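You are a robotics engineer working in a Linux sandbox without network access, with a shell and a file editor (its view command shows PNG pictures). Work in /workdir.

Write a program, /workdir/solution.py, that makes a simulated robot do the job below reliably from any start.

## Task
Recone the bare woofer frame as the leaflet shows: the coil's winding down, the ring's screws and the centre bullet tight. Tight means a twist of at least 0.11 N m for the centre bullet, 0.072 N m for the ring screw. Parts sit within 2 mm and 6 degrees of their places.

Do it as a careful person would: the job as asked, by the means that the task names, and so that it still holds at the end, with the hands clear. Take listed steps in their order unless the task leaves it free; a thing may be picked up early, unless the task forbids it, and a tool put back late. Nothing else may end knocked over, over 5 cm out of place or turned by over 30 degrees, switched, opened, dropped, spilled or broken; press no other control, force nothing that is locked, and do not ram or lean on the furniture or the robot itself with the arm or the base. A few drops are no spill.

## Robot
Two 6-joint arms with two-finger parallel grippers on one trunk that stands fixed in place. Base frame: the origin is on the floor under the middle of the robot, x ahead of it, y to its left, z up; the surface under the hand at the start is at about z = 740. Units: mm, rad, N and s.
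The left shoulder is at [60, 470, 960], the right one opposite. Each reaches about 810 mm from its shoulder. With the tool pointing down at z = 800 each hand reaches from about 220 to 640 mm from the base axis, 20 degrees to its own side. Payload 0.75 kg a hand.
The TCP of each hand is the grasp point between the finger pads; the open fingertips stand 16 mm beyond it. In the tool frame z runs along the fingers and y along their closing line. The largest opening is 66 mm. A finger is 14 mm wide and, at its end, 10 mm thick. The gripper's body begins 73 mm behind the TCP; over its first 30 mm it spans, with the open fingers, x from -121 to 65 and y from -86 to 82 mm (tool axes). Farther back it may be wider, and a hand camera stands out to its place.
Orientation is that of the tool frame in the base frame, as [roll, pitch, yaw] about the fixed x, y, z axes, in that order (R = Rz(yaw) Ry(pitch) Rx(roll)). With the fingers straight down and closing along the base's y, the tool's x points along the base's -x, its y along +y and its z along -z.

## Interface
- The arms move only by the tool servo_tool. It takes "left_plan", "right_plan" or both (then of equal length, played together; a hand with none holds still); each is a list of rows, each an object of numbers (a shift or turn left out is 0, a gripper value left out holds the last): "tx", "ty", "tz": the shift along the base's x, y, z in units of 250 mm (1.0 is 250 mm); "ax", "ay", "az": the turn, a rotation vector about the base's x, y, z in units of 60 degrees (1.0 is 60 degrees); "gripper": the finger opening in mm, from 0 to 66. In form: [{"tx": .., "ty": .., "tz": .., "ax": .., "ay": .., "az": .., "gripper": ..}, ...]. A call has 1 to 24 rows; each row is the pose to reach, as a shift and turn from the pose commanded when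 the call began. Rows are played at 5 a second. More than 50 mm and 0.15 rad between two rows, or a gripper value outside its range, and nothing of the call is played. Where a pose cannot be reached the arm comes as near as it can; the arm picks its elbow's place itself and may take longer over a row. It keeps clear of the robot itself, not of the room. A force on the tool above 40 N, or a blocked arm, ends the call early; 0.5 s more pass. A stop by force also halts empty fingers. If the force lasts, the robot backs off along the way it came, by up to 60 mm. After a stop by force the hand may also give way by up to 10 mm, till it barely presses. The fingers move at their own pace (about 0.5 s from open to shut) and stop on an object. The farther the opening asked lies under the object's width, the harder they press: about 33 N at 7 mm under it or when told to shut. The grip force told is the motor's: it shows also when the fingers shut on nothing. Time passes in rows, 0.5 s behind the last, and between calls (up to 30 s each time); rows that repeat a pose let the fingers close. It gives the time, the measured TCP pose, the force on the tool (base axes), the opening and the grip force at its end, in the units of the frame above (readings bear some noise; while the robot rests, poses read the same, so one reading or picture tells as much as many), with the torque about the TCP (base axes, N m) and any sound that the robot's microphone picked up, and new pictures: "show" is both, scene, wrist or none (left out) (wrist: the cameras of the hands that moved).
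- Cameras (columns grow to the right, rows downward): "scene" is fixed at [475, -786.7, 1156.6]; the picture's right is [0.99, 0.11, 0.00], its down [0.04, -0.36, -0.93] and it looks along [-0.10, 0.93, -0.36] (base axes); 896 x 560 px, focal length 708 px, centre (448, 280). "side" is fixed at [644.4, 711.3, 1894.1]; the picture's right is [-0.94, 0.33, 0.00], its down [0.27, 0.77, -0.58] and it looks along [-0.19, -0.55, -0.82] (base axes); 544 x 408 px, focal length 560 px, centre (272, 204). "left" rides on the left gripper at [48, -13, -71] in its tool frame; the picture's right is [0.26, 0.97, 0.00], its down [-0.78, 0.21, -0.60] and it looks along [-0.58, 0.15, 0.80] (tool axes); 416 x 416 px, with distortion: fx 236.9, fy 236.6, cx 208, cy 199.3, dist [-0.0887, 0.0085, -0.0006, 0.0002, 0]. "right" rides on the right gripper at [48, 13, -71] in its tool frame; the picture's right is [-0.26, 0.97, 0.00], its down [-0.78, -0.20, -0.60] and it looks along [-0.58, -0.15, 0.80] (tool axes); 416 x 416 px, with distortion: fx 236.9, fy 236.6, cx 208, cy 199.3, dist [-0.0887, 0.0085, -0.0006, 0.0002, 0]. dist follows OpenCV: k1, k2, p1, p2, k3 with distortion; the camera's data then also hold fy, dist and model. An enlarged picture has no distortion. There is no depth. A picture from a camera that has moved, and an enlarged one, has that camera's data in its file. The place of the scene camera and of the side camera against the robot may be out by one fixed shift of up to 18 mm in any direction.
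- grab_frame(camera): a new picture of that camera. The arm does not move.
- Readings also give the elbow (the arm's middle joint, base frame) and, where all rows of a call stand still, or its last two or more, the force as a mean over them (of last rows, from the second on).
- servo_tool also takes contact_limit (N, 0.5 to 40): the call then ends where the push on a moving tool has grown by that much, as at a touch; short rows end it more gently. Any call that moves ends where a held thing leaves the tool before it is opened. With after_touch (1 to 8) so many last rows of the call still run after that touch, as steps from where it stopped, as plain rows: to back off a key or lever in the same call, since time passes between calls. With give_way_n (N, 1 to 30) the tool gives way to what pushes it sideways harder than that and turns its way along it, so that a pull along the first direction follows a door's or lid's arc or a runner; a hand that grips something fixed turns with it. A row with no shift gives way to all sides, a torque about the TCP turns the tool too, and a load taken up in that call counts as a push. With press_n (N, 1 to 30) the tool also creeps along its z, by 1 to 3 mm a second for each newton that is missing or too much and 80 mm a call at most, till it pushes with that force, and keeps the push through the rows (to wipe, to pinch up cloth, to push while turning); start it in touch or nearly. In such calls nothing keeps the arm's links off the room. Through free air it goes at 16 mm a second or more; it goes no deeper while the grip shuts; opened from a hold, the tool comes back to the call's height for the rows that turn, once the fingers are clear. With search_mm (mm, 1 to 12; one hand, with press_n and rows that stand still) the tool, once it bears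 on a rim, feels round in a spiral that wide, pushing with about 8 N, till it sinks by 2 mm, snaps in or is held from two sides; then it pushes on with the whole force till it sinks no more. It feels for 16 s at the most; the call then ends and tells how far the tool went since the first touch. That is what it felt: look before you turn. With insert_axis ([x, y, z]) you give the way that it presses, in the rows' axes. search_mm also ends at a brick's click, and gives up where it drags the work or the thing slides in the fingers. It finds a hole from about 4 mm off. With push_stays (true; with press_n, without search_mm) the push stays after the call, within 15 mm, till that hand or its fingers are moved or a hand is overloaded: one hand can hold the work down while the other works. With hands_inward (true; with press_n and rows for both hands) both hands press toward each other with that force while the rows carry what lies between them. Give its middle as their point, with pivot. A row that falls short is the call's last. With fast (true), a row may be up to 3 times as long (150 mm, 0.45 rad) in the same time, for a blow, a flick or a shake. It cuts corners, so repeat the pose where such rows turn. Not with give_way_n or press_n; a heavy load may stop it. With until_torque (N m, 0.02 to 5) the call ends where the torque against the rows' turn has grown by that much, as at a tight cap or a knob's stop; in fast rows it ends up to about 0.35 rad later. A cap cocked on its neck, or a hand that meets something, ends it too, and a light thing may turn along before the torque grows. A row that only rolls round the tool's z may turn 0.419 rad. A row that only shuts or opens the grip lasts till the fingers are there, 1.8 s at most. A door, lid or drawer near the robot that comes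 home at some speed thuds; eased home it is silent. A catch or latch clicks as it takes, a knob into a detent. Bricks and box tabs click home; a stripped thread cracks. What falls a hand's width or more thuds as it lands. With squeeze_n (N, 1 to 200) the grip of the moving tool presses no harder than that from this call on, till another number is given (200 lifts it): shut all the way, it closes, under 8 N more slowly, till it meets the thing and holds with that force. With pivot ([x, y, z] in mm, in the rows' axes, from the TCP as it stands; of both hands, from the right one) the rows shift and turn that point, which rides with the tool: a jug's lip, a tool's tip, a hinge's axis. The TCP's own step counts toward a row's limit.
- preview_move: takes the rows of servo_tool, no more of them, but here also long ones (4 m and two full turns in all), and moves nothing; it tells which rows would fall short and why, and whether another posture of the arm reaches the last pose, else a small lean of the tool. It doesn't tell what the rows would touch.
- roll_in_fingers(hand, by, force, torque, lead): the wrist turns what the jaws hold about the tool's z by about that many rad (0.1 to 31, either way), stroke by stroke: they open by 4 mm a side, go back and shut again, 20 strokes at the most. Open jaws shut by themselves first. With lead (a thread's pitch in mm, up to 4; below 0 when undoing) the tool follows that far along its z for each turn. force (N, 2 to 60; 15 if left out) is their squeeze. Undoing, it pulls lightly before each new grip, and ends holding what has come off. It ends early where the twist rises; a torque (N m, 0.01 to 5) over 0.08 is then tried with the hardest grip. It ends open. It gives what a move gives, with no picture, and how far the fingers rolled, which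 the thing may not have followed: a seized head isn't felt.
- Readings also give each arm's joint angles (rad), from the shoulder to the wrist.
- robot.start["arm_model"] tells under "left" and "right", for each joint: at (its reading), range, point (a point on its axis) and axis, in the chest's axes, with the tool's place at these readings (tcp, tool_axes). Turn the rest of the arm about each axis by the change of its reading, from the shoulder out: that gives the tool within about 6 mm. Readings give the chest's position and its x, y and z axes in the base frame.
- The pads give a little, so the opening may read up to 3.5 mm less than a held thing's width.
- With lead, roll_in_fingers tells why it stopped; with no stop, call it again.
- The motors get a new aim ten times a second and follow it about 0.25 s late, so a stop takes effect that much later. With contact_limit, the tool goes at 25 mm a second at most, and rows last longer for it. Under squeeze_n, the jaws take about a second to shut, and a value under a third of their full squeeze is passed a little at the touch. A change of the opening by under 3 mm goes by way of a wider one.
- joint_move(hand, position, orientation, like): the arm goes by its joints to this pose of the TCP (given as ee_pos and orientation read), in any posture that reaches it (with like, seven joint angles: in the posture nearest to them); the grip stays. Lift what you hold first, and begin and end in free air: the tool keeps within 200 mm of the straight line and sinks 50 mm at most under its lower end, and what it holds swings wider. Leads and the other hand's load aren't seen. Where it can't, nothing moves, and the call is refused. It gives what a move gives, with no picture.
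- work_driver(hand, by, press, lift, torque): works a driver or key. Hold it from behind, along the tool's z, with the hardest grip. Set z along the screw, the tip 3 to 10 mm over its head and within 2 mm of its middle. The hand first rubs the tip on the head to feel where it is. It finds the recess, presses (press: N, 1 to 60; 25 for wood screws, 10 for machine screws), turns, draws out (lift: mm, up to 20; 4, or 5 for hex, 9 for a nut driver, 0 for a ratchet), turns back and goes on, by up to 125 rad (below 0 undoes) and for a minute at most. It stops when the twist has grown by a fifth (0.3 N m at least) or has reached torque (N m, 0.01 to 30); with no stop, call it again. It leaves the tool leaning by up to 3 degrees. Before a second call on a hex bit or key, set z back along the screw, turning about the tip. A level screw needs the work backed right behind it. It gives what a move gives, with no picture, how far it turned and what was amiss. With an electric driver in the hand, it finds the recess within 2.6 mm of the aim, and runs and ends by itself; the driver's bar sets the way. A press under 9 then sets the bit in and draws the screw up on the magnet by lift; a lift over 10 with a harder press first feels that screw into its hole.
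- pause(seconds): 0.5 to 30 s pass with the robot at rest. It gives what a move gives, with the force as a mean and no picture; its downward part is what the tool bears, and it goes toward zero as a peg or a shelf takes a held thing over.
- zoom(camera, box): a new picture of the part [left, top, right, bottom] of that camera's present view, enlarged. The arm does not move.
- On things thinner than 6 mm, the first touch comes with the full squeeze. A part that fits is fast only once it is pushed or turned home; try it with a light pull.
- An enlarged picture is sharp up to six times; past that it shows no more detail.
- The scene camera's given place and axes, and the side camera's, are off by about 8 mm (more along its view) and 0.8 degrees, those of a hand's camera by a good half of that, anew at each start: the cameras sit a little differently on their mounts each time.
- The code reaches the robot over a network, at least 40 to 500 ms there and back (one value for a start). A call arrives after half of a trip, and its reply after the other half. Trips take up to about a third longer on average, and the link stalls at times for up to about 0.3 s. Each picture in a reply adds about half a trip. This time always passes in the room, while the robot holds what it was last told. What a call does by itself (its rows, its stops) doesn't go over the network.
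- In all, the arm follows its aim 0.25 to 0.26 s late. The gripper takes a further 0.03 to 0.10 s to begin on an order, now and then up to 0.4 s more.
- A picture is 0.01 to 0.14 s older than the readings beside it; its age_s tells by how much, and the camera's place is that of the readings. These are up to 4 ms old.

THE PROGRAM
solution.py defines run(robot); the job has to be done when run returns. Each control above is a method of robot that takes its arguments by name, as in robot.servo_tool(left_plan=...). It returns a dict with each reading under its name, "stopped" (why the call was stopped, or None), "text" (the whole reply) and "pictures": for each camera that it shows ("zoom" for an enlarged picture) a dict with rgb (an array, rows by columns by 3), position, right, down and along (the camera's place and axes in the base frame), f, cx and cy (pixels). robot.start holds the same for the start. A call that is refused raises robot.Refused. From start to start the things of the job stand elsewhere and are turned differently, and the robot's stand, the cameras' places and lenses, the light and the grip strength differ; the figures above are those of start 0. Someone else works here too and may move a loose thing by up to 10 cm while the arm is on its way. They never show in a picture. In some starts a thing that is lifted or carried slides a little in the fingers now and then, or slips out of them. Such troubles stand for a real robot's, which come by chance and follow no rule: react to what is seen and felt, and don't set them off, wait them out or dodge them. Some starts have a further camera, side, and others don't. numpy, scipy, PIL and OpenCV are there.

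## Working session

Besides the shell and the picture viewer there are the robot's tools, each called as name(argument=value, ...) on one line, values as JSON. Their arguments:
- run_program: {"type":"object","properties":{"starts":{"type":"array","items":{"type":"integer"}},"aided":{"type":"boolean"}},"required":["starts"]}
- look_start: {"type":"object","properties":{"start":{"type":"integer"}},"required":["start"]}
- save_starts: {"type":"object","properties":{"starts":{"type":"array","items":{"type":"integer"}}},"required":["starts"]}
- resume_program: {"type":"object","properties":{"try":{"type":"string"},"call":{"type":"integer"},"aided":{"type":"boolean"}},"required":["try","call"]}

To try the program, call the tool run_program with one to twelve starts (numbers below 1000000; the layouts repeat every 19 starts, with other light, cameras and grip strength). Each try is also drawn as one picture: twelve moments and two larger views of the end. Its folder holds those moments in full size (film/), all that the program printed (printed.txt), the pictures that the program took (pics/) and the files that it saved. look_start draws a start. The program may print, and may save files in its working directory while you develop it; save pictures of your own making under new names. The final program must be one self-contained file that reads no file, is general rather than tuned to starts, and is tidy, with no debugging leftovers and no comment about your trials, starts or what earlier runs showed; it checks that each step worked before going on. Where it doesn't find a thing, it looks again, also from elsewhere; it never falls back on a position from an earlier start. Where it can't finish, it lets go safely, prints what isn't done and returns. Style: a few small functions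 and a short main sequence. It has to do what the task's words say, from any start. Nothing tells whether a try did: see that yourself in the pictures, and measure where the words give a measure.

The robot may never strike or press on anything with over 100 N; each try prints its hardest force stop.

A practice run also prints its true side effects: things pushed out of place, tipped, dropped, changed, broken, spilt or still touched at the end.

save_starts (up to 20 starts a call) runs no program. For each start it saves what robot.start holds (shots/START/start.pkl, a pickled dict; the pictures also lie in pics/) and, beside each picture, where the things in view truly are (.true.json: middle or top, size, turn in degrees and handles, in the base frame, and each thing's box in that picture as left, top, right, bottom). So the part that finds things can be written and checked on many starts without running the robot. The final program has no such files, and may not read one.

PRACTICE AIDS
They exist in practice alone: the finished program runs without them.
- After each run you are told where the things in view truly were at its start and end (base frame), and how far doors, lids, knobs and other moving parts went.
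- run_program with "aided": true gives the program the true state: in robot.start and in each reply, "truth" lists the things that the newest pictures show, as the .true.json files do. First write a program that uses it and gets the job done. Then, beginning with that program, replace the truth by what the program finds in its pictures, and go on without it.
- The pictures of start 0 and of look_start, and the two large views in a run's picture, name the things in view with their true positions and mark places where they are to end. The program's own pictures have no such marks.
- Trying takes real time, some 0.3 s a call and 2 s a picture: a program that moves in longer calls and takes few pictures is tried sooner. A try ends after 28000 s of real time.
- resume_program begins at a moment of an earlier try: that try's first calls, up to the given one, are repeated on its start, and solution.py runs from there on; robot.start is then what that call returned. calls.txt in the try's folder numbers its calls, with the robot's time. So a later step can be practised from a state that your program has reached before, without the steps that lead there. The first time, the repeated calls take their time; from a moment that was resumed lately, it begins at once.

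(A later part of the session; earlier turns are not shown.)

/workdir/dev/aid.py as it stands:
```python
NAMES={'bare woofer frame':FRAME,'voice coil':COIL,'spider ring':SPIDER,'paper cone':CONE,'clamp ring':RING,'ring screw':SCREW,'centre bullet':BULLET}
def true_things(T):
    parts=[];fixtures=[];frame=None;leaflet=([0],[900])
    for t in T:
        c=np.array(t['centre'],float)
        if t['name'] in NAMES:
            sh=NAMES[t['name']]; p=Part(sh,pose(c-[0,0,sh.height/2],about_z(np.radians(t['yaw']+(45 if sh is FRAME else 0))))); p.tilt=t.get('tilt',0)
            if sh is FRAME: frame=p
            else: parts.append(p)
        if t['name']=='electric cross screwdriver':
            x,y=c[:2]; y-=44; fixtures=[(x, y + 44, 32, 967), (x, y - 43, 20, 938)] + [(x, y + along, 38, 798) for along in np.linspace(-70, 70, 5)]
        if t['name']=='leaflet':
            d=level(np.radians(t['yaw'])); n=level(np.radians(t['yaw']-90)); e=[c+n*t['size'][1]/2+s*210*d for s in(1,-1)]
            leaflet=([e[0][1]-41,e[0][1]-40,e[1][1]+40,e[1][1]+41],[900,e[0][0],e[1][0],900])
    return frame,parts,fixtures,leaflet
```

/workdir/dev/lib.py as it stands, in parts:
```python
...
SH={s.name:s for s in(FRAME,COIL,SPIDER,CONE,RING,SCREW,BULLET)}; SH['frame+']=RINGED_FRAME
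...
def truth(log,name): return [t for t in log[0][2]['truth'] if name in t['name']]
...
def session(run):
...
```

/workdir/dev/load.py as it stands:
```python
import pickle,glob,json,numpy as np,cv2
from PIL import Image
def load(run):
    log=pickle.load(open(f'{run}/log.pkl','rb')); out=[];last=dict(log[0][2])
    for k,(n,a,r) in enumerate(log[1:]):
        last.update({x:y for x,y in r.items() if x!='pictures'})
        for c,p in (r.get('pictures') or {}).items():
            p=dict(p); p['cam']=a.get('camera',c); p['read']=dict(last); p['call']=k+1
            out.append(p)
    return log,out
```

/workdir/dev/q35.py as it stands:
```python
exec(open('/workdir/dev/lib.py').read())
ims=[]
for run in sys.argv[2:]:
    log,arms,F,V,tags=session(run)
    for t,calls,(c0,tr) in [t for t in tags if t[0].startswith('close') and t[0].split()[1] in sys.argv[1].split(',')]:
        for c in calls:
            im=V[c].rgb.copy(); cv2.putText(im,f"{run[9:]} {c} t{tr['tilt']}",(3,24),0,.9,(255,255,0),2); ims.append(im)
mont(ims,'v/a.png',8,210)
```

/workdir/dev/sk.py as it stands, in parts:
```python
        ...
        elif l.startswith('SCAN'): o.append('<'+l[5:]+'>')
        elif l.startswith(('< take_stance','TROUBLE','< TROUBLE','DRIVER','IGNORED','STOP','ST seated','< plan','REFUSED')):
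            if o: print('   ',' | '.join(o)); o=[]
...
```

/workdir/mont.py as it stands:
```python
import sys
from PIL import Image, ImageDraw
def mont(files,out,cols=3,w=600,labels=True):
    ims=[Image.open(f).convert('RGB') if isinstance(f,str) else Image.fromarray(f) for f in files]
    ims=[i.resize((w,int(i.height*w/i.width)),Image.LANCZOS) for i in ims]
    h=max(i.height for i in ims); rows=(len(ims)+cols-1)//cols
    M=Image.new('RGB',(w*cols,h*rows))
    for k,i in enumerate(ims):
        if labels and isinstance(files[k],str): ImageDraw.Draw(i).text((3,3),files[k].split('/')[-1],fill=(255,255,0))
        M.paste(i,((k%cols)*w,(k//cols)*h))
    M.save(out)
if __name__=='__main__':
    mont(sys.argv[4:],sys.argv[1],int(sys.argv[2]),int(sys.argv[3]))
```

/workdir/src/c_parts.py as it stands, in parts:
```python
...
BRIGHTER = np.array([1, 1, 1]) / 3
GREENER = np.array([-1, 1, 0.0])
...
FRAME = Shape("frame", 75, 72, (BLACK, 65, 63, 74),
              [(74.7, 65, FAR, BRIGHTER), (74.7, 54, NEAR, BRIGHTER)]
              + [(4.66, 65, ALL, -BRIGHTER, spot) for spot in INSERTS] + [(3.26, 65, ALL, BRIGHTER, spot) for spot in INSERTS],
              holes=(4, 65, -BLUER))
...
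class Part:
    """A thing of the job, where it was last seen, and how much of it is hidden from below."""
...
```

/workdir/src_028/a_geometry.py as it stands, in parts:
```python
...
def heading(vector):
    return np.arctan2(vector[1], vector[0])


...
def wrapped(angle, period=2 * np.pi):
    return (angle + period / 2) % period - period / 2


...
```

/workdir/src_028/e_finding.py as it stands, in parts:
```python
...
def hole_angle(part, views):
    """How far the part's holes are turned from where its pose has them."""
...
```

```bash
cd /workdir && python3 dev/q34.py 029_start4 1 75 | cut -c1-200
```

```text
335 servo 6 [  1.5  -2.3 -31.3] -0.0 g None | [ 0.   0.  20.4] lean [0.6 0. ] q [ 918  817 1033   73 1297] lag [-1 19 10  2 -5] F [7 0 6] 25.1 
336 servo 3 [ 2.7 -0.4 12. ] 0.0 g None | [-2.  -0.6 16.5] lean [0.3 0.1] q [ 916  817 1046   75 1288] lag [  2 -19  -5  -2   4] F [ 2 -1 -5] 25.1 
337 servo 3 [-2.3 -0.1 -9.2] -0.0 g None | [-3.1 -1.  13.3] lean [0.3 0.1] q [ 915  817 1058   75 1277] lag [-1 -6  4  0  2] F [10  0  0] 25.1 
338 servo 3 [2.3 1.  3.6] -0.0 g None | [-3.  -1.3 14.6] lean [0.2 0. ] q [ 915  816 1054   74 1282] lag [ 0 -6  2 -2 -5] F [7 0 0] 25.1 
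339 servo 3 [0.2 1.5 1.6] -0.0 g None | [-2.9 -0.3 15.1] lean [0.3 0. ] q [ 917  816 1053   74 1284] lag [ 4 -6 -5 -2  0] F [-5 -2 -2] 25.1 
340 servo 2 [0. 0. 0.] 0.0 g 14.6 | [-2.5  0.6 15.6] lean [0.3 0.2] q [ 917  817 1050   78 1286] lag [-1 -7 -3  2 -1] F [-1  0 -2] 15.1 
341 servo 3 [-1.1 -0.6 -5. ] 0.0 g None | [-1.8 -0.8 12.8] lean [ 0.7 -0.3] q [ 918  816 1061   68 1267] lag [ 1 -9  6 -2 -3] F [15 -1  0] 15.1 
342 servo 3 [ 0.6  0.3 -0.2] -0.0 g None | [-2.   0.3 12.3] lean [0.7 0.1] q [ 918  816 1063   75 1265] lag [-2 -3 -6  3  4] F [-9  1 -2] 15.1 
343 servo 3 [-0.7 -0.1  0. ] 0.0 g None | [-1.8  0.5 12.4] lean [1.1 0. ] q [ 918  811 1072   74 1255] lag [-3 -4  6 -1  2] F [11  1  0] 15.2 
344 servo 3 [2.2 0.7 3. ] 0.0 g None | [-1.9  0.5 12.4] lean [1.2 0.1] q [ 918  809 1075   75 1251] lag [  2 -10  -3  -2   4] F [-1 -1 -3] 14.7 
          F [([418.0, 31.0, 776.0], -80.0)]
346 servo 3 [-0.7 -1.3 -0.6] -0.0 g None | [-2.9  0.4 13.4] lean [ 0.9 -0. ] q [ 918  809 1072   73 1260] lag [-2 -9 -5 -2 -3] F [-2  1 -2] 14.8 
347 servo 2 [0. 0. 0.] 0.0 g 0.0 | [-2.7  0.1 13.6] lean [ 0.8 -0. ] q [ 918  810 1070   73 1262] lag [ 1  4  1 -2  1] F [-1 -1  1] 7.9 
348 servo 11 [0. 0. 0.] -3.6 g 0.0 | [-3.1 -0.2 13.7] lean [ 0.7 -0.2] q [ 919  810 1069   70 1266] lag [ 1 11 -8 -1  1] F [-19   0   0] 7.9 
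          F [([418.0, 30.0, 776.0], -80.0)]
350 servo 11 [0. 0. 0.] 3.6 g 14.6 | [-1.6 -0.3 15.2] lean [ 1.  -0.1] q [ 918  810 1065   71 1265] lag [ 0 -1 -9 -2  1] F [-13   0  -2] 15.1 
351 servo 3 [-2.1  0.6 -0.1] 0.0 g None | [-3.5  1.5 13.3] lean [0.7 0.3] q [ 918  808 1074   79 1262] lag [ 0 -7  1  1  2] F [ 5  0 -1] 15.1 
352 servo 3 [ 1.8 -1.6  1.2] -0.0 g None | [-2.  -0.2 13.3] lean [ 1.1 -0.1] q [ 918  809 1073   73 1255] lag [ -2 -12   4  -3  -4] F [13  0 -1] 15.1 
353 servo 2 [0. 0. 0.] 0.0 g 0.0 | [-2.5 -0.4 13.3] lean [ 1.1 -0.2] q [ 918  806 1077   70 1253] lag [ 1 -4  2 -2  2] F [ 4 -1 -1] 8.1 
354 servo 11 [0. 0. 0.] -3.6 g 0.0 | [-3.1 -0.2 13.1] lean [ 0.9 -0.2] q [ 919  808 1076   70 1257] lag [-1 -3  0 -3 -5] F [3 0 0] 8.1 
          F [([418.0, 30.0, 776.0], -80.0)]
356 servo 11 [0. 0. 0.] 3.6 g 14.6 | [-2.6  0.4 13.8] lean [1. 0.] q [ 918  807 1075   74 1256] lag [-1 -9 -4 -2  4] F [-3  1 -3] 15.1 
357 servo 2 [0. 0. 0.] 0.0 g 0.0 | [-3.1  0.2 13.9] lean [ 0.9 -0. ] q [ 918  807 1075   73 1259] lag [-1  1  1 -1  0] F [1 1 1] 8.0 
358 servo 11 [0. 0. 0.] -3.6 g 0.0 | [-3.2 -0.4 13.4] lean [ 0.8 -0.1] q [ 918  809 1072   72 1262] lag [-2 -7  3 -3 -3] F [9 1 0] 8.0 
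          F [([418.0, 30.0, 776.0], -80.0)]
360 servo 12 [0. 0. 0.] 3.6 g 14.6 | [-2.1 -0.9 13.9] lean [ 1.1 -0.2] q [ 917  808 1072   70 1257] lag [-2 -9 -2  0  0] F [ 2  1 -2] 14.9 
361 servo 3 [-1.   2.  -1.2] 0.0 g None | [-2.6  0.2 14.1] lean [1.  0.2] q [ 917  807 1073   76 1259] lag [ 2 -9  3 -2 -4] F [11 -1  0] 14.9 
362 servo 2 [0. 0. 0.] 0.0 g 0.0 | [-2.8  0.3 14.1] lean [1.  0.2] q [ 917  806 1074   76 1258] lag [ 3 -7  3 -2 -5] F [10 -1  0] 8.2 
363 servo 11 [0. 0. 0.] -3.6 g 0.0 | [-3.3  0.6 13.8] lean [0.9 0.1] q [ 918  806 1077   75 1258] lag [ 0 -5 -1 -4 -4] F [2 0 0] 8.2 
          F [([418.0, 30.0, 776.0], -80.0)]
365 servo 11 [0. 0. 0.] 3.6 g 14.6 | [-3.1  0.6 13.8] lean [0.9 0.1] q [ 918  807 1075   75 1259] lag [ 0 -3 -5 -3  3] F [-7  0 -2] 15.0 
366 servo 2 [0. 0. 0.] 0.0 g 0.0 | [-3.2  0.6 14. ] lean [ 0.9 -0. ] q [ 919  806 1076   73 1259] lag [ 0 -9  2 -3 -5] F [9 0 0] 7.8 
367 servo 11 [0. 0. 0.] -3.6 g 0.0 | [-3.9  0.6 13.8] lean [ 0.8 -0.1] q [ 919  806 1076   72 1261] lag [-1  1 -1 -2 -1] F [-3  0  0] 7.8 
          F [([417.0, 30.0, 776.0], -81.0)]
369 servo 12 [0. 0. 0.] 3.6 g 14.6 | [-3.1  1.2 14.2] lean [0.9 0.1] q [ 919  806 1075   75 1260] lag [ 2 -6  0 -2 -1] F [ 4 -1 -1] 15.1 
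370 servo 2 [0. 0. 0.] 0.0 g 0.0 | [-3.3  0.9 14.3] lean [ 0.8 -0. ] q [ 920  807 1073   73 1263] lag [ 1 -8  3 -2 -5] F [11 -1  0] 8.3 
371 servo 11 [0. 0. 0.] -3.6 g 0.0 | [-3.4  1.1 14. ] lean [ 0.9 -0.1] q [ 920  806 1076   71 1260] lag [ 2  1 -5 -2 -1] F [-8 -1 -1] 8.3 
          F [([418.0, 30.0, 776.0], -81.0)]
373 servo 12 [0. 0. 0.] 3.6 g 14.6 | [-2.8  1.7 14.3] lean [0.9 0.1] q [ 920  807 1073   75 1261] lag [-2 -7  1  0 -1] F [ 5  1 -1] 15.1 
374 servo 3 [-0.1  0.2 -0. ] 0.0 g None | [-3.4  1.5 13.4] lean [1. 0.] q [ 920  805 1080   74 1254] lag [-1 -5  1 -2  0] F [ 4  0 -1] 15.1 
375 servo 2 [0. 0. 0.] 0.0 g 0.0 | [-3.6  1.4 13.4] lean [0.9 0. ] q [ 920  805 1080   74 1256] lag [ 2 -3  8 -2 -5] F [15 -1  2] 8.1 
376 servo 11 [0. 0. 0.] -3.6 g 0.0 | [-4.6  1.  13.5] lean [ 0.7 -0. ] q [ 920  805 1080   73 1260] lag [ 0  5 -5  1  1] F [-10   0   0] 8.1 
          F [([417.0, 30.0, 776.0], -81.0)]
378 servo 11 [0. 0. 0.] 3.6 g 14.6 | [-2.7  1.4 14.3] lean [1.  0.1] q [ 919  806 1075   76 1258] lag [-1 -4  3  1 -4] F [7 0 1] 14.9 
379 servo 3 [-0.4  0.2  2.1] 0.0 g None | [-4.7  0.6 14.4] lean [0.5 0. ] q [ 918  805 1075   74 1267] lag [ 1 -9 -7 -2  0] F [-6  0 -3] 14.9 
380 servo 3 [-0.9  0.3 -3.3] -0.0 g None | [-3.   1.2 14.7] lean [ 1.  -0.1] q [ 920  804 1077   72 1258] lag [ 1 -5  2 -2  1] F [ 6  0 -1] 14.9 
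381 servo 3 [ 0.7 -0.2  0.9] 0.0 g None | [-2.6  1.9 13.7] lean [1.1 0.2] q [ 920  805 1078   77 1254] lag [  0 -14   6   2  -5] F [18  0  0] 14.9 
382 servo 3 [-0.7 -1.1 -1.6] 0.0 g None | [-5.4  0.7 13.5] lean [ 0.5 -0.1] q [ 919  805 1080   72 1264] lag [-1 -4  1 -2 -5] F [5 0 0] 14.9 
383 servo 2 [0. 0. 0.] 0.0 g 0.0 | [-5.   0.6 13.5] lean [ 0.6 -0.1] q [ 919  804 1081   72 1262] lag [ 0 -5  0 -2 -1] F [ 3  0 -1] 8.1 
384 servo 11 [0. 0. 0.] -3.6 g 0.0 | [-5.3  0.8 13.2] lean [0.5 0. ] q [ 919  805 1080   74 1264] lag [-1  7 -7 -1  1] F [-16   1   0] 8.1 
          F [([416.0, 29.0, 776.0], -80.0)]
386 servo 11 [0. 0. 0.] 3.6 g 14.6 | [-5.  0. 14.] lean [ 0.4 -0.1] q [ 918  806 1075   71 1268] lag [-2 -2 -3  3 -4] F [-2  1  0] 14.9 
387 servo 3 [-0.3  1.5  2.2] 0.0 g None | [-4.4  0.6 14.1] lean [ 0.6 -0.2] q [ 920  806 1075   70 1265] lag [ 1 -4 -2 -3  1] F [ 0 -1 -1] 14.9 
388 servo 2 [0. 0. 0.] 0.0 g 0.0 | [-4.6  0.7 14.2] lean [ 0.6 -0.2] q [ 920  805 1076   70 1265] lag [ 3 -5  4 -3 -4] F [10 -1  1] 8.0 
389 servo 11 [0. 0. 0.] -3.6 g 0.0 | [-5.   0.6 13.8] lean [ 0.5 -0.3] q [ 921  805 1078   67 1265] lag [-2 12 -6  1  6] F [-18   1   0] 8.0 
          F [([416.0, 29.0, 776.0], -80.0)]
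391 servo 11 [0. 0. 0.] 3.6 g 14.6 | [-4.   1.3 14. ] lean [ 0.7 -0.2] q [ 921  806 1076   70 1262] lag [  2 -10   5  -2   3] F [13 -1 -1] 14.8 
392 servo 3 [ 1.5 -1.4  0.3] 0.0 g None | [-5.4  0.2 14.1] lean [0.5 0. ] q [ 918  804 1079   74 1265] lag [ -1  -5 -10  -3   1] F [-13   1  -3] 14.8 
393 servo 3 [-1.4  1.8 -2.1] -0.0 g None | [-4.4  1.  13. ] lean [0.8 0.3] q [ 918  805 1082   79 1256] lag [  0 -13   6   2  -3] F [16 -1 -1] 14.8 
394 servo 3 [ 0.4 -0.8 -0.6] -0.0 g None | [-5.4  0.2 14.5] lean [ 0.4 -0.1] q [ 919  804 1077   71 1268] lag [ 1  1 -9 -2  0] F [-14   0  -2] 14.8 
395 servo 3 [-0.7  0.5  1.1] 0.0 g None | [-4.7  1.3 12.8] lean [0.8 0.1] q [ 919  803 1085   75 1255] lag [  0 -12   2   1   2] F [10  0 -2] 14.7 
396 servo 2 [0. 0. 0.] 0.0 g 0.0 | [-4.9  1.3 12.8] lean [0.8 0.1] q [ 919  803 1086   75 1254] lag [ 0 -5  3 -2 -4] F [9 0 0] 8.1 
397 servo 11 [0. 0. 0.] -3.6 g 0.0 | [-5.1  1.4 12.8] lean [0.7 0. ] q [ 920  803 1086   74 1255] lag [-1 -1  4  0 -2] F [7 0 1] 8.1 
          F [([416.0, 29.0, 776.0], -81.0)]
399 servo 11 [0. 0. 0.] 3.6 g 14.6 | [-5.4  1.4 13.1] lean [0.7 0.1] q [ 920  802 1087   74 1257] lag [ 1 -8  0 -3 -3] F [ 6  0 -1] 13.9 
400 servo 3 [ 0.3 -0.   0.3] 0.0 g None | [-5.7  1.4 13.2] lean [0.6 0.1] q [ 920  801 1088   75 1256] lag [-1 -2 -3 -2  0] F [-4  1 -1] 13.9 
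401 servo 3 [0.8 0.7 2.5] -0.0 g None | [-4.3  2.4 13.8] lean [0.9 0.3] q [ 920  802 1084   79 1255] lag [ 1 -9 -4  2  4] F [-2  0 -3] 13.9 
402 servo 3 [-0.8 -2.2 -2.3] -0.0 g None | [-4.8  0.6 13.5] lean [ 0.8 -0.1] q [ 919  802 1084   72 1256] lag [-2 -3 -3 -1  1] F [-3  1 -1] 13.9 
403 servo 2 [0. 0. 0.] 0.0 g 0.0 | [-4.7  0.5 13.7] lean [ 0.8 -0.2] q [ 920  802 1084   70 1256] lag [ 0  3  2 -1  2] F [1 0 1] 7.5 
```

```bash
cd /workdir && for r in 029_start4 029_start2 029_start1 029_start7 029_start12 029_start8 029_start6 029_start5 029_start10; do echo == $r; grep -E "roll.*until|< take_stance|SCAN|roll [0-9]+ (2.4|0\.[0-9]+|1\.[0-9]+) " runs/$r/out.txt | sed -E "s/ +roll ([0-9]+) ([-0-9.]+) ([-0-9.]+) (\{.*\}) tw ([-0-9.]+) (STOP)? *\[ *[-0-9.]+ +[-0-9.]+ +([-0-9.]+) *\] \[.*\] ([0-9.]+)/\3\6 tw\5 z\7 o\8 |/; s/< take_stance/\n&/" | tr '\n' ' ' | sed 's/< take/\n< take/g'; echo; done | cut -c1-1300
```

```text
== 029_start4
 
< take_stance right z 816.6 sweep 3.6 span 573 tilt 11 3.6 tw-0.03 z819.09 o7.5 | 3.597 tw0.04 z818.66 o7.7 | 3.585 tw0.06 z815.65 o8.0 | 3.597 tw-0.00 z816.41 o8.0 | 3.313STOP tw-0.05 z820.63 o0.0 | 0.279 tw0.08 z821.14 o0.0 | 0.355STOP tw0.08 z820.15 o0.1 | 2.392 tw0.06 z819.81 o0.1 | SCAN 0 0.04 2.39 tw0.04 z817.68 o7.4 | SCAN 0.9 0.04  
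< take_stance right z 813.8 sweep 3.6 span 549 tilt 1 3.592 tw-0.01 z813.69 o7.9 | 3.588 tw-0.03 z813.11 o8.1 | 3.591 tw-0.01 z813.37 o8.0 | 3.591 tw0.01 z813.84 o8.2 | 3.587 tw-0.05 z813.77 o7.8 | 3.585 tw-0.00 z813.98 o8.3 | 3.584 tw0.01 z813.46 o8.1 | 3.595 tw0.01 z813.23 o8.1 | 3.589 tw0.08 z813.82 o8.0 | 3.583 tw0.01 z812.85 o8.1 | 3.59 tw0.04 z813.55 o7.9 | 2.694STOP tw-0.07 z814.54 o7.7 | 0.895 tw-0.02 z814.46 o7.8 | 0.112STOP tw-0.09 z812.64 o8.0 | 2.389 tw0.08 z812.75 o8.2 | 
== 029_start2
 
< take_stance left z 815.0 sweep 3.6 span 531 tilt 3 3.59 tw0.10 z814.21 o7.7 | 3.579 tw0.02 z815.3 o8.0 | 3.596 tw0.03 z815.6 o7.8 | 3.59 tw0.13 z814.77 o7.8 | 3.585 tw0.02 z814.97 o7.7 | 3.589 tw0.05 z815.27 o8.0 | 3.593 tw0.02 z815.85 o8.0 | 3.6 tw0.01 z814.62 o7.5 | 3.582 tw0.05 z815.51 o7.6 | 3.587 tw0.01 z815.19 o7.2 | 3.587 tw0.08 z815.55 o7.3 | 3.063STOP tw0.07 z818. o0.0 | 0.53 tw-0.00 z817.86 o0.0 | 3.587 tw0.04 z814.73 o7.2 | 3.579 tw0.14 z815.4 o7.3 | 0.008 tw0.03 z816.85 o14.9 | SCAN 0 0.04  
< take_stance left z 815.0 sweep 3.6 span 475 tilt 3 3.592 tw0.07 z814.69 o7.9 | 3.587 tw0.04 z815.09 o7.9 | 2.753STOP tw0.06 z813.97 o7.8 | 0.836 tw0.02 z813.95 o7.8 | 3.594 tw-0.04 z814.25 o7.7 | 3.589 tw0.04 z815.42 o7.8 | 3.585 tw-0.01 z815.21 o7.7 | 3.584 tw0.07 z815.19 o7.7 | 3.587 tw0.09 z815.57 o7.6 | 3.585 tw0.10 z815.64 o7.3 | 3.584 tw0.07 z815.63 o7.3 | 3.595 tw0.12 z814.68 o7.3 | 3.587 tw0.07 z816.23 o7.2 | 3.582 tw0.08 z815.45 o7.4 | 3.572STOP tw0.02 z817.8 o0.0 | 0.099 tw0.07 z817.69 o0.0 | 
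== 029_start1
 
< take_stance left z 814.8 sweep 3.6 span 562 tilt 1 3.596 tw0.04 z814.55 o7.8 | 3.596 tw-0.01 z814.55 o8.0 | 3.591 tw0.07 z815.05 o7.6 | 3.596 tw0.06 z814.24 o7.8 | 3.592 tw0.03 z814.35 o7.5 | 3.587 tw-0.02 z815.84 o7.3 | 3.584 tw0.06 z813.62 o8.0 | 3.591 tw-0.02 z816.12 o7.6 | 3.594 tw-0.00 z813.91 o7.8 | 3.589 tw0.09 z814.81 o7.6 | 3.591 tw0.01 z814.29 o7.5 | 3.596 tw0.03 z815.59 o7.3 | 1.308STOP tw-0.00 z814.38 o7.5 | 3.595 tw0.00 z815.27 o7.4 | 3.595 tw-0.04 z814.97 o7.4 | 3.587 tw-0.01 z815.36 o7.4 | 3.591 tw0.06 z814.15 o7.4 | 3.594 tw0.05 z814.54 o7.1 | 3.592 tw0.04 z815.13 o7.5 | SCAN 0 0.04 0.002STOP tw-0.06 z817.33 o0.0 | 0.789 tw-0.00 z817.63 o0.0 | SCAN 0 0.06  
< take_stance left z 815.0 sweep 3.6 span 506 tilt 3 3.588 tw0.04 z815.61 o7.8 | 3.589 tw0.03 z815.71 o8.2 | 3.582 tw0.02 z815. o7.8 | 3.59 tw0.03 z814.9 o8.0 | 3.589 tw0.09 z814.61 o8.0 | 3.587 tw-0.04 z814.7 o8.0 | 3.585 tw0.09 z815.59 o7.6 | 3.584 tw0.07 z815.29 o7.5 | 
== 029_start7
 
< take_stance right z 814.5 sweep 3.6 span 575 tilt 2 3.586 tw0.01 z817.95 o7.7 | 3.589 tw-0.02 z813.72 o8.0 | 3.596 tw-0.03 z813.07 o7.9 | 3.592 tw0.01 z814.26 o8.0 | 3.596 tw-0.01 z813.7 o7.7 | 3.591 tw0.03 z813.43 o7.8 | 3.589 tw0.07 z814.53 o7.8 | 2.137STOP tw0.06 z813.55 o7.5 | 1.456 tw0.05 z813.46 o7.7 | 3.59 tw0.09 z815.02 o7.5 | 3.587 tw0.01 z815.44 o7.2 | 3.596 tw0.07 z814.99 o7.2 | 3.056STOP tw-0.07 z818.66 o0.0 | 0.534 tw0.01 z816.72 o0.0 | -0.0 tw0.01 z817.1 o14.8 | SCAN 0 0.04  
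< take_stance right z 815.0 sweep 3.6 span 519 tilt 3 3.586 tw-0.07 z816.35 o8.1 | 3.594 tw0.03 z814.73 o8.0 | 3.59 tw-0.02 z814.64 o7.9 | 3.595 tw-0.02 z814.29 o8.1 | 3.581 tw0.05 z816.09 o7.6 | 3.588 tw0.12 z815.64 o7.6 | 3.586 tw-0.01 z815.6 o7.6 | 
== 029_start12
 
< take_stance right z 814.4 sweep 3.6 span 515 tilt 1 3.59 tw0.02 z814.53 o8.1 | 3.584 tw0.03 z814.23 o7.8 | 3.59 tw0.04 z814.3 o7.9 | 3.59 tw0.08 z814.01 o7.7 | 3.592 tw0.10 z813.71 o7.9 | 3.585 tw0.04 z813.8 o7.8 | 3.589 tw0.00 z813.57 o7.6 | 3.594 tw0.06 z813.94 o7.7 | 3.587 tw0.02 z814.26 o7.0 | 3.581 tw0.10 z814.04 o7.5 | 3.585 tw0.07 z814.53 o7.8 | 3.589 tw-0.00 z814.9 o7.4 | 1.205STOP tw-0.05 z814.42 o7.8 | 2.389 tw0.08 z814.51 o7.7 | 1.971STOP tw0.03 z814.75 o7.2 | 1.626 tw0.11 z814.59 o7.2 | 3.584 tw0.02 z815.18 o7.5 | 1.373STOP tw0.01 z814.6 o7.1 | 0.941STOP tw-0.12 z813.62 o7.2 | 2.389 tw0.14 z813.56 o7.4 | SCAN 0 0.04 1.42STOP tw-0.03 z814.36 o7.5 | 0.795 tw0.18 z814.35 o7.4 | SCAN 0 0.06 2.387 tw0.03 z815.1 o7.5 | SCAN 0.9 0.04 2.158STOP tw0.01 z817.49 o0.1 | 0.241 tw0.02 z817.58 o0.1 | SCAN 0.9 0.06 
== 029_start8
 
< take_stance right z 814.3 sweep 3.6 span 487 tilt 2 3.578 tw0.02 z814.69 o7.8 | 3.59 tw-0.04 z814.46 o8.1 | 3.588 tw-0.01 z814.66 o8.4 | 3.58 tw0.06 z814.49 o8.0 | 3.588 tw-0.02 z813.99 o7.8 | 3.583 tw0.12 z815.57 o8.0 | 3.593 tw0.12 z815.31 o7.2 | 3.588 tw0.07 z814.82 o8.0 | 3.59 tw0.03 z815.03 o7.5 | 3.587 tw0.08 z814.33 o7.8 | 3.591 tw0.10 z815.34 o7.3 | SCAN 0 0.04 2.379 tw0.05 z814.11 o7.6 | SCAN 0.9 0.04 
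== 029_start6
 
< take_stance right z 814.8 sweep 3.6 span 504 tilt 2 3.586 tw-0.05 z816.62 o8.0 | 3.595 tw0.01 z813.91 o8.1 | 3.593 tw-0.04 z814.2 o7.5 | 3.593 tw-0.03 z814.59 o7.8 | 3.583 tw-0.02 z814.79 o8.0 | 3.591 tw-0.03 z814.39 o8.1 | 3.59 tw0.05 z815.26 o7.4 | 3.592 tw0.10 z814.65 o7.3 | 3.591 tw0.03 z815.24 o7.3 | 3.592 tw-0.03 z814.83 o7.6 | 0.0 tw0.06 z817.22 o15.1 | SCAN 0 0.04 2.387 tw-0.03 z814.61 o7.4 | SCAN 0.9 0.04 
== 029_start5
 
< take_stance left z 816.0 sweep 3.6 span 567 tilt 7 3.597 tw0.04 z816.31 o8.0 | 3.599 tw0.07 z815.73 o7.8 | 3.594 tw0.11 z816.36 o7.7 | 3.588 tw0.05 z816.06 o7.6 | 3.587 tw-0.01 z818. o7.5 | 3.582 tw0.06 z815.1 o7.8 | 3.591 tw0.01 z816.61 o7.3 | 3.542STOP tw-0.02 z819.06 o0.1 | 0.097 tw0.03 z819.37 o0.1 | 3.595 tw0.06 z815.79 o7.3 | 2.622STOP tw-0.01 z818.76 o0.1 | 0.967 tw0.07 z818.88 o0.1 | 3.594 tw0.01 z815.66 o7.6 | 0.723STOP tw-0.06 z817.93 o0.1 | 2.382 tw0.06 z817.96 o0.1 | SCAN 0 0.04  
< take_stance left z 815.0 sweep 3.6 span 530 tilt 3 3.587 tw0.06 z815.77 o7.6 | 3.583 tw0.02 z816.57 o7.7 | 3.586 tw0.06 z814.91 o8.0 | 3.59 tw0.07 z815.28 o7.5 | 3.587 tw0.08 z815.52 o8.2 | 3.588 tw0.07 z816.56 o7.3 | 3.584 tw0.11 z815.31 o7.9 | 3.585 tw-0.01 z816.22 o7.5 | 3.596 tw0.11 z815.74 o7.6 | 3.585 tw0.11 z815.29 o7.3 | 3.591 tw0.06 z815.45 o7.4 | 1.296STOP tw-0.05 z818.75 o0.0 | 
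== 029_start10
 
< take_stance left z 817.0 sweep 3.6 span 550 tilt 1 3.59 tw0.00 z815.28 o21.4 | 3.586 tw0.06 z816.18 o21.7 | 3.582 tw0.08 z816.59 o21.7 | 3.59 tw0.07 z816.47 o22.0 | 3.587 tw0.03 z816.22 o21.9 | 3.588 tw0.13 z816.74 o22.0 | 3.58 tw0.08 z817.15 o21.5 | 3.578STOP tw-0.15 z816.07 o21.6 | 0.082 tw0.31 z816.19 o21.6 | 0.034STOP tw-0.22 z814.9 o21.6 | 0.099 tw0.22 z814.9 o21.6 | 
```

```bash
cd /workdir
cp -r src src_029; cat > dev/q36.py <<'E'
# hole_angle on the ringed frame against the truth
exec(open('/workdir/dev/lib.py').read())
for run in sys.argv[1:]:
    log,arms,F,V,tags=session(run); T0=truth(log,'woofer')[0]; off=wrapped(heading(F[:3,0]),np.pi/2)
    W=[t for t in tags if t[0].startswith('watch_woofer frame')]
    print('==',run)
    for (t,c1,at),(t2,c2,_) in zip(W[::2],W[1::2]):
        tr=[u for c in(c1,c2) for u in log[c][2].get('truth',[]) if 'woofer' in u['name']]
        if not tr: continue
        sh=SH[t.split()[1]]; true=np.degrees(wrapped(np.radians(tr[0]['yaw']+45)-heading(at[:3,0]),np.pi/2)); o=[]
        keep=sh.holes
        for col in([keep[2]] if sh is FRAME else [-BRIGHTER,GREENER]):
            sh.holes=(*keep[:2],col)
            o.append([round(np.degrees(hole_angle(Part(sh,at),v))-true) for v in([V[c1]],[V[c2]],[V[c1],V[c2]])])
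        sh.holes=keep
        print(c1,t.split()[1:],'err',round(true,1),o,(np.array(tr[0]['centre'][:2])-at[:2,3]).round(1))
E
python3 dev/q36.py 029_start2 029_start4 029_start10 029_start7 029_start1 029_start5 029_start12 2>&1 | cut -c1-120
```

```text
== 029_start2
133 ['frame', '0.79'] err -0.7 [[1, -18, 1]] [-0.8 -5.8]
180 ['frame+', '0.70'] err -0.8 [[1, 1, 1], [1, 1, 1]] [-0.3 -6. ]
212 ['frame+', '0.62'] err -0.9 [[1, 1, 1], [2, 3, 3]] [-1.  -5.8]
345 ['frame+', '0.63'] err -1.1 [[0, -3, 0], [4, -1, 2]] [-1.2 -4.9]
377 ['frame+', '0.66'] err -0.7 [[0, 0, 0], [2, 3, 2]] [-0.6 -5.7]
514 ['frame+', '0.51'] err -9.2 [[1, 1, 1], [0, -1, 0]] [-1.1 -5.5]
532 ['frame+', '0.52'] err -8.0 [[2, 1, 1], [0, 1, 1]] [-1.1 -5.7]
557 ['frame+', '0.46'] err -7.8 [[2, 1, 1], [1, 1, 1]] [-1.5 -5.8]
579 ['frame+', '0.54'] err -6.7 [[2, 1, 1], [1, 3, 2]] [-1.1 -5.6]
597 ['frame+', '0.54'] err -6.7 [[2, 1, 1], [1, 2, 1]] [-1.  -5.6]
614 ['frame+', '0.54'] err -7.9 [[2, 1, 1], [0, 1, 1]] [-1.2 -5.7]
635 ['frame+', '0.52'] err -6.7 [[2, 1, 1], [1, 3, 2]] [-1.1 -5.7]
== 029_start4
136 ['frame', '0.72'] err 0.5 [[-1, -44, -1]] [-2.4  4.5]
175 ['frame+', '0.64'] err 0.1 [[0, 0, 0], [0, 16, 16]] [-1.5  4.5]
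206 ['frame+', '0.56'] err -0.9 [[0, 1, 1], [1, 2, 1]] [-1.4  4.6]
302 ['frame+', '0.59'] err -0.4 [[0, -1, 0], [0, -8, -2]] [-2.4  4.9]
333 ['frame+', '0.56'] err 0.2 [[0, 1, 1], [1, -2, 0]] [-2.5  4.6]
448 ['frame+', '0.66'] err 0.6 [[0, -1, -1], [-1, -23, -1]] [-2.6  3.2]
== 029_start10
130 ['frame', '0.92'] err 0.1 [[29, 0, 0]] [ 2.1 -1.7]
150 ['frame', '0.93'] err 0.1 [[27, 0, 0]] [ 2.1 -1.5]
168 ['frame', '0.93'] err 0.1 [[27, 0, 0]] [ 2.  -1.4]
216 ['frame', '0.89'] err 0.1 [[0, 0, 0]] [ 2.  -1.4]
253 ['frame', '0.88'] err 0.1 [[0, 0, 0]] [ 1.8 -1.9]
353 ['frame', '0.49'] err -10.9 [[0, 1, 0]] [ 2.3 -1.8]
369 ['frame', '0.45'] err -10.9 [[0, -8, -1]] [ 2.1 -1.7]
384 ['frame', '0.44'] err -10.9 [[0, -10, -1]] [ 2.1 -1.7]
404 ['frame', '0.46'] err -10.9 [[0, -7, -1]] [ 2.  -1.7]
431 ['frame', '0.45'] err -10.9 [[0, -8, -1]] [ 1.9 -1.3]
450 ['frame', '0.45'] err -10.9 [[0, -8, -1]] [ 1.9 -1.3]
465 ['frame', '0.45'] err -10.9 [[0, -6, -1]] [ 1.9 -1.3]
483 ['frame', '0.46'] err -10.9 [[0, -12, -1]] [ 1.9 -1.4]
507 ['frame', '0.46'] err -10.9 [[0, -6, -1]] [ 2.  -1.3]
634 ['frame', '0.44'] err -10.9 [[0, -1, 0]] [ 1.9 -2.1]
651 ['frame', '0.46'] err -10.9 [[0, -13, 0]] [ 1.8 -2.1]
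673 ['frame', '0.46'] err -10.9 [[0, -8, 0]] [ 2.  -2.1]
692 ['frame', '0.46'] err -10.9 [[0, -7, 0]] [ 2.9 -2. ]
707 ['frame', '0.45'] err -10.9 [[0, -17, 0]] [ 2.9 -2.1]
730 ['frame', '0.45'] err -10.9 [[0, -34, 0]] [ 2.  -2.1]
748 ['frame', '0.45'] err -10.9 [[0, -10, 0]] [ 1.9 -2.1]
768 ['frame', '0.44'] err -10.9 [[0, -11, 0]] [ 2.9 -2. ]
789 ['frame', '0.45'] err -10.9 [[0, -9, 0]] [ 2.9 -2.2]
== 029_start7
128 ['frame', '0.91'] err 1.0 [[-1, -22, -1]] [-0.2  3.7]
175 ['frame+', '0.73'] err 0.9 [[-1, -2, -1], [-16, 1, -1]] [-1.   3.3]
207 ['frame+', '0.73'] err 0.7 [[-1, -2, -2], [-2, 1, 0]] [-1.2  2.9]
351 ['frame+', '0.70'] err 0.9 [[-1, -1, -1], [-1, -3, -1]] [-0.7  3.1]
383 ['frame+', '0.61'] err 0.6 [[-1, -1, -1], [-2, 0, -2]] [-0.2  3.5]
472 ['frame+', '0.51'] err 6.8 [[-1, -1, -1], [2, -3, -3]] [-1.   3.9]
490 ['frame+', '0.47'] err 7.0 [[-1, 0, -1], [2, -3, 0]] [-1.   3.8]
508 ['frame+', '0.50'] err 7.0 [[-1, 0, -1], [2, -3, 0]] [-0.8  3.6]
530 ['frame+', '0.47'] err 7.0 [[-1, 0, -1], [2, -3, 0]] [-1.   3.7]
550 ['frame+', '0.50'] err 7.0 [[-1, 0, -1], [2, -3, 0]] [-0.9  3.7]
568 ['frame+', '0.50'] err 6.9 [[-1, 0, -1], [2, -3, -1]] [-0.9  3.7]
592 ['frame+', '0.44'] err 6.9 [[-1, 0, -1], [2, -3, -1]] [-0.8  3.9]
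== 029_start1
130 ['frame', '0.86'] err -0.1 [[0, 0, 0]] [ 4.5 -0.8]
174 ['frame+', '0.63'] err 0.0 [[-1, 0, 0], [-18, 0, -1]] [ 4.2 -0.5]
204 ['frame+', '0.62'] err -0.3 [[1, 0, 0], [2, 2, 2]] [4.4 0.6]
379 ['frame+', '0.58'] err -0.3 [[0, -1, 0], [0, 1, 0]] [4.5 0.6]
416 ['frame+', '0.58'] err -0.0 [[0, 1, 0], [1, -1, 0]] [ 4.8 -0.3]
505 ['frame+', '0.63'] err -0.0 [[0, 0, 0], [1, 0, 0]] [4.3 0.1]
== 029_start5
150 ['frame', '0.74'] err -0.3 [[0, -5, 0]] [-3.3 -4.8]
192 ['frame+', '0.68'] err -0.5 [[0, 0, 0], [0, 0, 0]] [-3.8 -4.3]
223 ['frame+', '0.61'] err -0.3 [[0, 0, 0], [2, 2, 2]] [-4.1 -3.9]
371 ['frame+', '0.63'] err -0.1 [[-1, 0, -1], [3, -17, 2]] [-3.9 -3.7]
403 ['frame+', '0.75'] err -0.3 [[-1, -1, -1], [1, 2, 2]] [-4.6 -3.6]
536 ['frame+', '0.42'] err -11.1 [[-1, 1, 0], [2, 0, 1]] [-3.7 -3.1]
556 ['frame+', '0.48'] err -9.8 [[-1, 0, 0], [2, -2, 1]] [-3.5 -3.1]
577 ['frame+', '0.48'] err -9.6 [[0, 0, 0], [2, -2, 1]] [-3.8 -3.2]
596 ['frame+', '0.50'] err -10.3 [[-1, -1, -1], [2, 27, 1]] [-3.5 -3.1]
618 ['frame+', '0.49'] err -10.3 [[-1, -1, -1], [2, -2, 0]] [-3.5 -3. ]
639 ['frame+', '0.48'] err -10.2 [[-1, 0, -1], [2, -2, 1]] [-3.6 -3. ]
661 ['frame+', '0.47'] err -9.8 [[-1, 0, 0], [2, -2, 1]] [-3.7 -3.2]
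685 ['frame+', '0.48'] err -10.3 [[-1, -1, -1], [1, 25, 1]] [-3.7 -3.1]
706 ['frame+', '0.48'] err -10.3 [[-1, -1, -1], [2, -2, 1]] [-3.5 -3. ]
== 029_start12
125 ['frame', '0.84'] err -1.2 [[1, -15, 0]] [-1.4 -3.7]
167 ['frame+', '0.67'] err -1.3 [[1, -14, 1], [1, -14, -13]] [-1.6 -3.9]
187 ['frame+', '0.68'] err -1.4 [[1, 0, 0], [1, -7, -7]] [-1.4 -4.2]
217 ['frame+', '0.65'] err -1.5 [[1, 2, 1], [1, 1, 1]] [-2.3 -3.8]
370 ['frame+', '0.66'] err -0.9 [[2, 1, 1], [1, 1, 1]] [-2.  -3.4]
```

View /workdir/start0/pics/000_side.png

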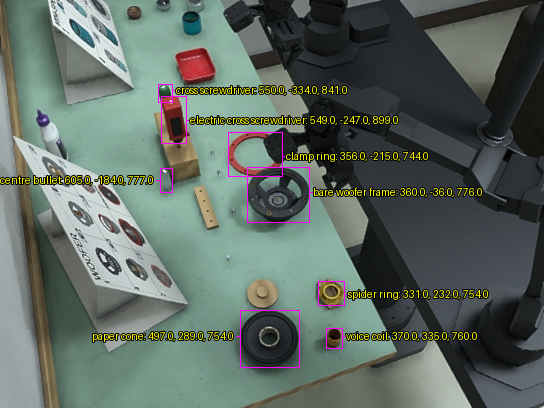

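```bash
cd /workdir && python3 dev/q35.py coil,bullet,spider,cone,ring 029_start3 029_start9 029_start14 029_start10 && grep -hE "CLOSE|STATE|< survey|> survey" runs/029_start{3,9,14,10}/out.txt | cut -c1-330
```

```text
> survey 47 t 116.5 w 198 cpu 31
< survey [('cone', [509.0, 281.0, 753.0]), ('spider', [336.0, 220.0, 754.0]), ('coil', [353.0, 322.0, 760.0]), ('ring', [405.0, -262.0, 744.0]), ('bullet', [560.0, 6.0, 777.0]), ('screw', [430.0, -306.0, 749.0]), ('screw', [334.0, 120.0, 749.0]), ('screw', [506.0, 80.0, 749.0]), ('screw', [568.0, 132.0, 749.0]), [[550.0, -254.0,
CLOSE leaning screw [434.0, -302.0, 748.0] y99 t44 [9.0, 9.0, 18.0] right 121 [110, 114, 118, 123]
CLOSE upright screw [563.0, 138.0, 749.0] y44 t0 [9.0, 9.0, 18.0] left 121 [134, 137, 141, 145]
CLOSE drop screw [561.0, 139.0, 749.0] y44 t0 [9.0, 9.0, 18.0] left 121 [177, 180, 184, 188]
CLOSE drop screw [493.0, 97.0, 743.0] y80 t80 [9.0, 9.0, 18.0] left 121 [218, 221, 225, 229]
CLOSE drop screw [330.0, 125.0, 749.0] y-111 t0 [9.0, 9.0, 18.0] left 121 [259, 263, 266, 270]
CLOSE drop bullet [551.0, 22.0, 777.0] y-113 t0 [23.0, 23.0, 74.0] left 121 [300, 304, 307, 310]
CLOSE drop coil [299.0, 376.0, 755.0] y43 t90 [29.0, 29.0, 40.0] left 121 [337, 341, 345, 349]
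CLOSE drop spider [324.0, 224.0, 754.0] y-96 t0 [58.0, 58.0, 8.0] left 121 [386, 390, 395, 399]
CLOSE drop cone [495.0, 291.0, 754.0] y58 t0 [123.0, 123.0, 28.0] left 121 [429, 433, 436, 440]
> survey 441 t 821.8 w 918 cpu 96
< survey [('cone', [502.0, 284.0, 754.0]), ('spider', [329.0, 220.0, 754.0]), ('ring', [405.0, -262.0, 744.0]), ('bullet', [556.0, 14.0, 777.0]), ('screw', [334.0, 121.0, 749.0]), ('screw', [430.0, -306.0, 749.0]), ('screw', [564.0, 132.0, 749.0]), ('screw', [497.0, 86.0, 749.0]), [[548.0, -254.0, 32.0, 967.0]], np.float64(590.0
STATE end ['frame [395.0, -33.0, 776.0] y97 t0', 'coil [299.0, 376.0, 755.0] y43 t90', 'bullet [551.0, 22.0, 777.0] y-113 t0', 'screw [434.0, -302.0, 748.0] y99 t44', 'screw [493.0, 97.0, 743.0] y80 t80']
> survey 50 t 122.2 w 199 cpu 36
< survey [('cone', [478.0, 179.0, 762.0]), ('spider', [338.0, 228.0, 754.0]), ('coil', [327.0, 116.0, 760.0]), ('ring', [397.0, -255.0, 744.0]), ('bullet', [532.0, 40.0, 777.0]), ('screw', [380.0, -120.0, 749.0]), ('screw', [600.0, 229.0, 749.0]), ('screw', [496.0, 74.0, 749.0]), ('screw', [335.0, -132.0, 749.0]), [[551.0, -248.
CLOSE upright screw [376.0, -120.0, 749.0] y37 t0 [9.0, 9.0, 18.0] right 121 [114, 118, 121, 124]
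CLOSE drop screw [334.0, -131.0, 749.0] y-76 t0 [9.0, 9.0, 18.0] right 121 [152, 156, 159, 163]
CLOSE drop screw [370.0, -113.0, 743.0] y-6 t80 [9.0, 9.0, 18.0] right 104 [191, 195, 198, 201]
CLOSE drop screw [596.0, 231.0, 749.0] y-158 t0 [9.0, 9.0, 18.0] left 121 [234, 238, 243, 246]
CLOSE drop bullet [533.0, 35.0, 752.0] y-138 t90 [23.0, 23.0, 74.0] left 102 [279, 283, 288, 291]
CLOSE drop coil [271.0, 144.0, 755.0] y63 t90 [29.0, 29.0, 40.0] left 109 [320, 326, 329, 333]
CLOSE drop spider [333.0, 230.0, 754.0] y-94 t0 [58.0, 58.0, 8.0] left 121 [370, 373, 376, 379]
CLOSE drop cone [464.0, 187.0, 767.0] y-92 t16 [123.0, 123.0, 28.0] left 121 [407, 409, 411, 415]
> survey 416 t 729.2 w 895 cpu 115
< survey [('cone', [468.0, 185.0, 766.0]), ('spider', [336.0, 228.0, 754.0]), ('ring', [396.0, -256.0, 744.0]), ('bullet', [574.0, -551.0, 777.0]), ('screw', [336.0, -132.0, 749.0]), ('screw', [556.0, 13.0, 749.0]), ('screw', [600.0, 229.0, 749.0]), ('screw', [494.0, 73.0, 749.0]), [[550.0, -249.0, 32.0, 967.0]], np.float64(585.
STATE end ['frame [368.0, -18.0, 776.0] y-90 t0', 'coil [271.0, 144.0, 755.0] y63 t90', 'bullet [533.0, 35.0, 752.0] y-138 t90']
> survey 56 t 136.4 w 217 cpu 33
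< survey [('cone', [505.0, 227.0, 758.0]), ('spider', [333.0, 222.0, 754.0]), ('coil', [331.0, 116.0, 760.0]), ('ring', [391.0, -214.0, 744.0]), ('bullet', [527.0, 54.0, 777.0]), ('screw', [353.0, -220.0, 749.0]), ('screw', [316.0, -192.0, 749.0]), ('screw', [413.0, 100.0, 749.0]), ('screw', [252.0, 50.0, 749.0]), [[554.0, -250.
CLOSE leaning screw [312.0, -189.0, 748.0] y-112 t44 [9.0, 9.0, 18.0] right 121 [116, 120, 124, 128]
CLOSE upright screw [349.0, -216.0, 749.0] y72 t0 [9.0, 9.0, 18.0] right 121 [136, 140, 144, 148]
CLOSE drop screw [409.0, 102.0, 749.0] y118 t0 [9.0, 9.0, 18.0] left 121 [179, 181, 184, 188]
CLOSE drop screw [355.0, -214.0, 743.0] y146 t80 [9.0, 9.0, 18.0] right 121 [218, 222, 226, 230]
CLOSE drop bullet [506.0, 71.0, 777.0] y-89 t0 [23.0, 23.0, 74.0] left 121 [267, 271, 275, 278]
CLOSE drop coil [304.0, 136.0, 760.0] y-122 t0 [29.0, 29.0, 40.0] left 121 [308, 312, 315, 319]
CLOSE drop spider [321.0, 227.0, 754.0] y-90 t0 [58.0, 58.0, 8.0] left 121 [357, 361, 364, 367]
CLOSE drop cone [492.0, 233.0, 758.0] y-73 t13 [123.0, 123.0, 28.0] left 121 [396, 399, 402, 406]
> survey 407 t 776.6 w 879 cpu 106
< survey [('cone', [498.0, 228.0, 757.0]), ('spider', [328.0, 222.0, 754.0]), ('coil', [310.0, 133.0, 760.0]), ('ring', [391.0, -215.0, 744.0]), ('bullet', [512.0, 67.0, 777.0]), ('screw', [316.0, -192.0, 749.0]), ('screw', [476.0, 92.0, 749.0]), ('screw', [414.0, 97.0, 749.0]), ('screw', [252.0, 222.0, 749.0]), [[554.0, -250.0,
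STATE end ['frame [366.0, -10.0, 776.0] y-4 t0', 'bullet [506.0, 71.0, 777.0] y-89 t0', 'screw [355.0, -214.0, 743.0] y146 t80', 'screw [312.0, -189.0, 748.0] y-112 t44']
> survey 52 t 127.9 w 195 cpu 34
< survey [('cone', [463.0, 283.0, 756.0]), ('spider', [333.0, 282.0, 754.0]), ('coil', [315.0, 401.0, 760.0]), ('ring', [358.0, -157.0, 744.0]), ('bullet', [516.0, 158.0, 777.0]), ('screw', [419.0, -242.0, 749.0]), ('screw', [454.0, 152.0, 749.0]), ('screw', [468.0, -125.0, 749.0]), ('screw', [478.0, -68.0, 749.0]), [[546.0, -19
> survey 538 t 810.5 w 1093 cpu 86
< survey [('cone', [463.0, 283.0, 756.0]), ('spider', [333.0, 282.0, 754.0]), ('ring', [361.0, -154.0, 744.0]), ('screw', [418.0, -242.0, 749.0]), ('screw', [454.0, 151.0, 749.0]), ('screw', [468.0, -125.0, 749.0]), ('screw', [478.0, -68.0, 749.0]), [[545.0, -195.0, 32.0, 967.0]], np.float64(570.5)]
STATE slip ['frame [375.0, 24.0, 776.0] y-98 t0', 'coil [376.0, 24.0, 772.0] y-30 t0', 'bullet [375.0, 24.0, 803.0] y-63 t0']
CLOSE slip ring [368.0, -159.0, 744.0] y-98 t0 [150.0, 150.0, 8.0] right 121 [582, 585, 589, 594]
> survey 595 t 924.7 w 1194 cpu 97
< survey [('cone', [463.0, 283.0, 756.0]), ('spider', [333.0, 282.0, 754.0]), ('ring', [365.0, -157.0, 744.0]), ('screw', [418.0, -242.0, 749.0]), ('screw', [454.0, 151.0, 749.0]), ('screw', [478.0, -68.0, 749.0]), ('screw', [468.0, -125.0, 749.0]), [[545.0, -195.0, 32.0, 967.0]], np.float64(570.5)]
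> survey 824 t 1209.9 w 1550 cpu 117
< survey [('cone', [463.0, 283.0, 757.0]), ('spider', [333.0, 282.0, 754.0]), ('ring', [366.0, -157.0, 744.0]), ('screw', [418.0, -242.0, 749.0]), ('screw', [454.0, 151.0, 749.0]), ('screw', [478.0, -68.0, 749.0]), ('screw', [468.0, -125.0, 749.0]), [[545.0, -195.0, 32.0, 967.0]], np.float64(570.5)]
STATE end ['frame [376.0, 24.0, 776.0] y-98 t0', 'coil [376.0, 24.0, 772.0] y-30 t0', 'bullet [376.0, 24.0, 803.0] y-62 t0']
```

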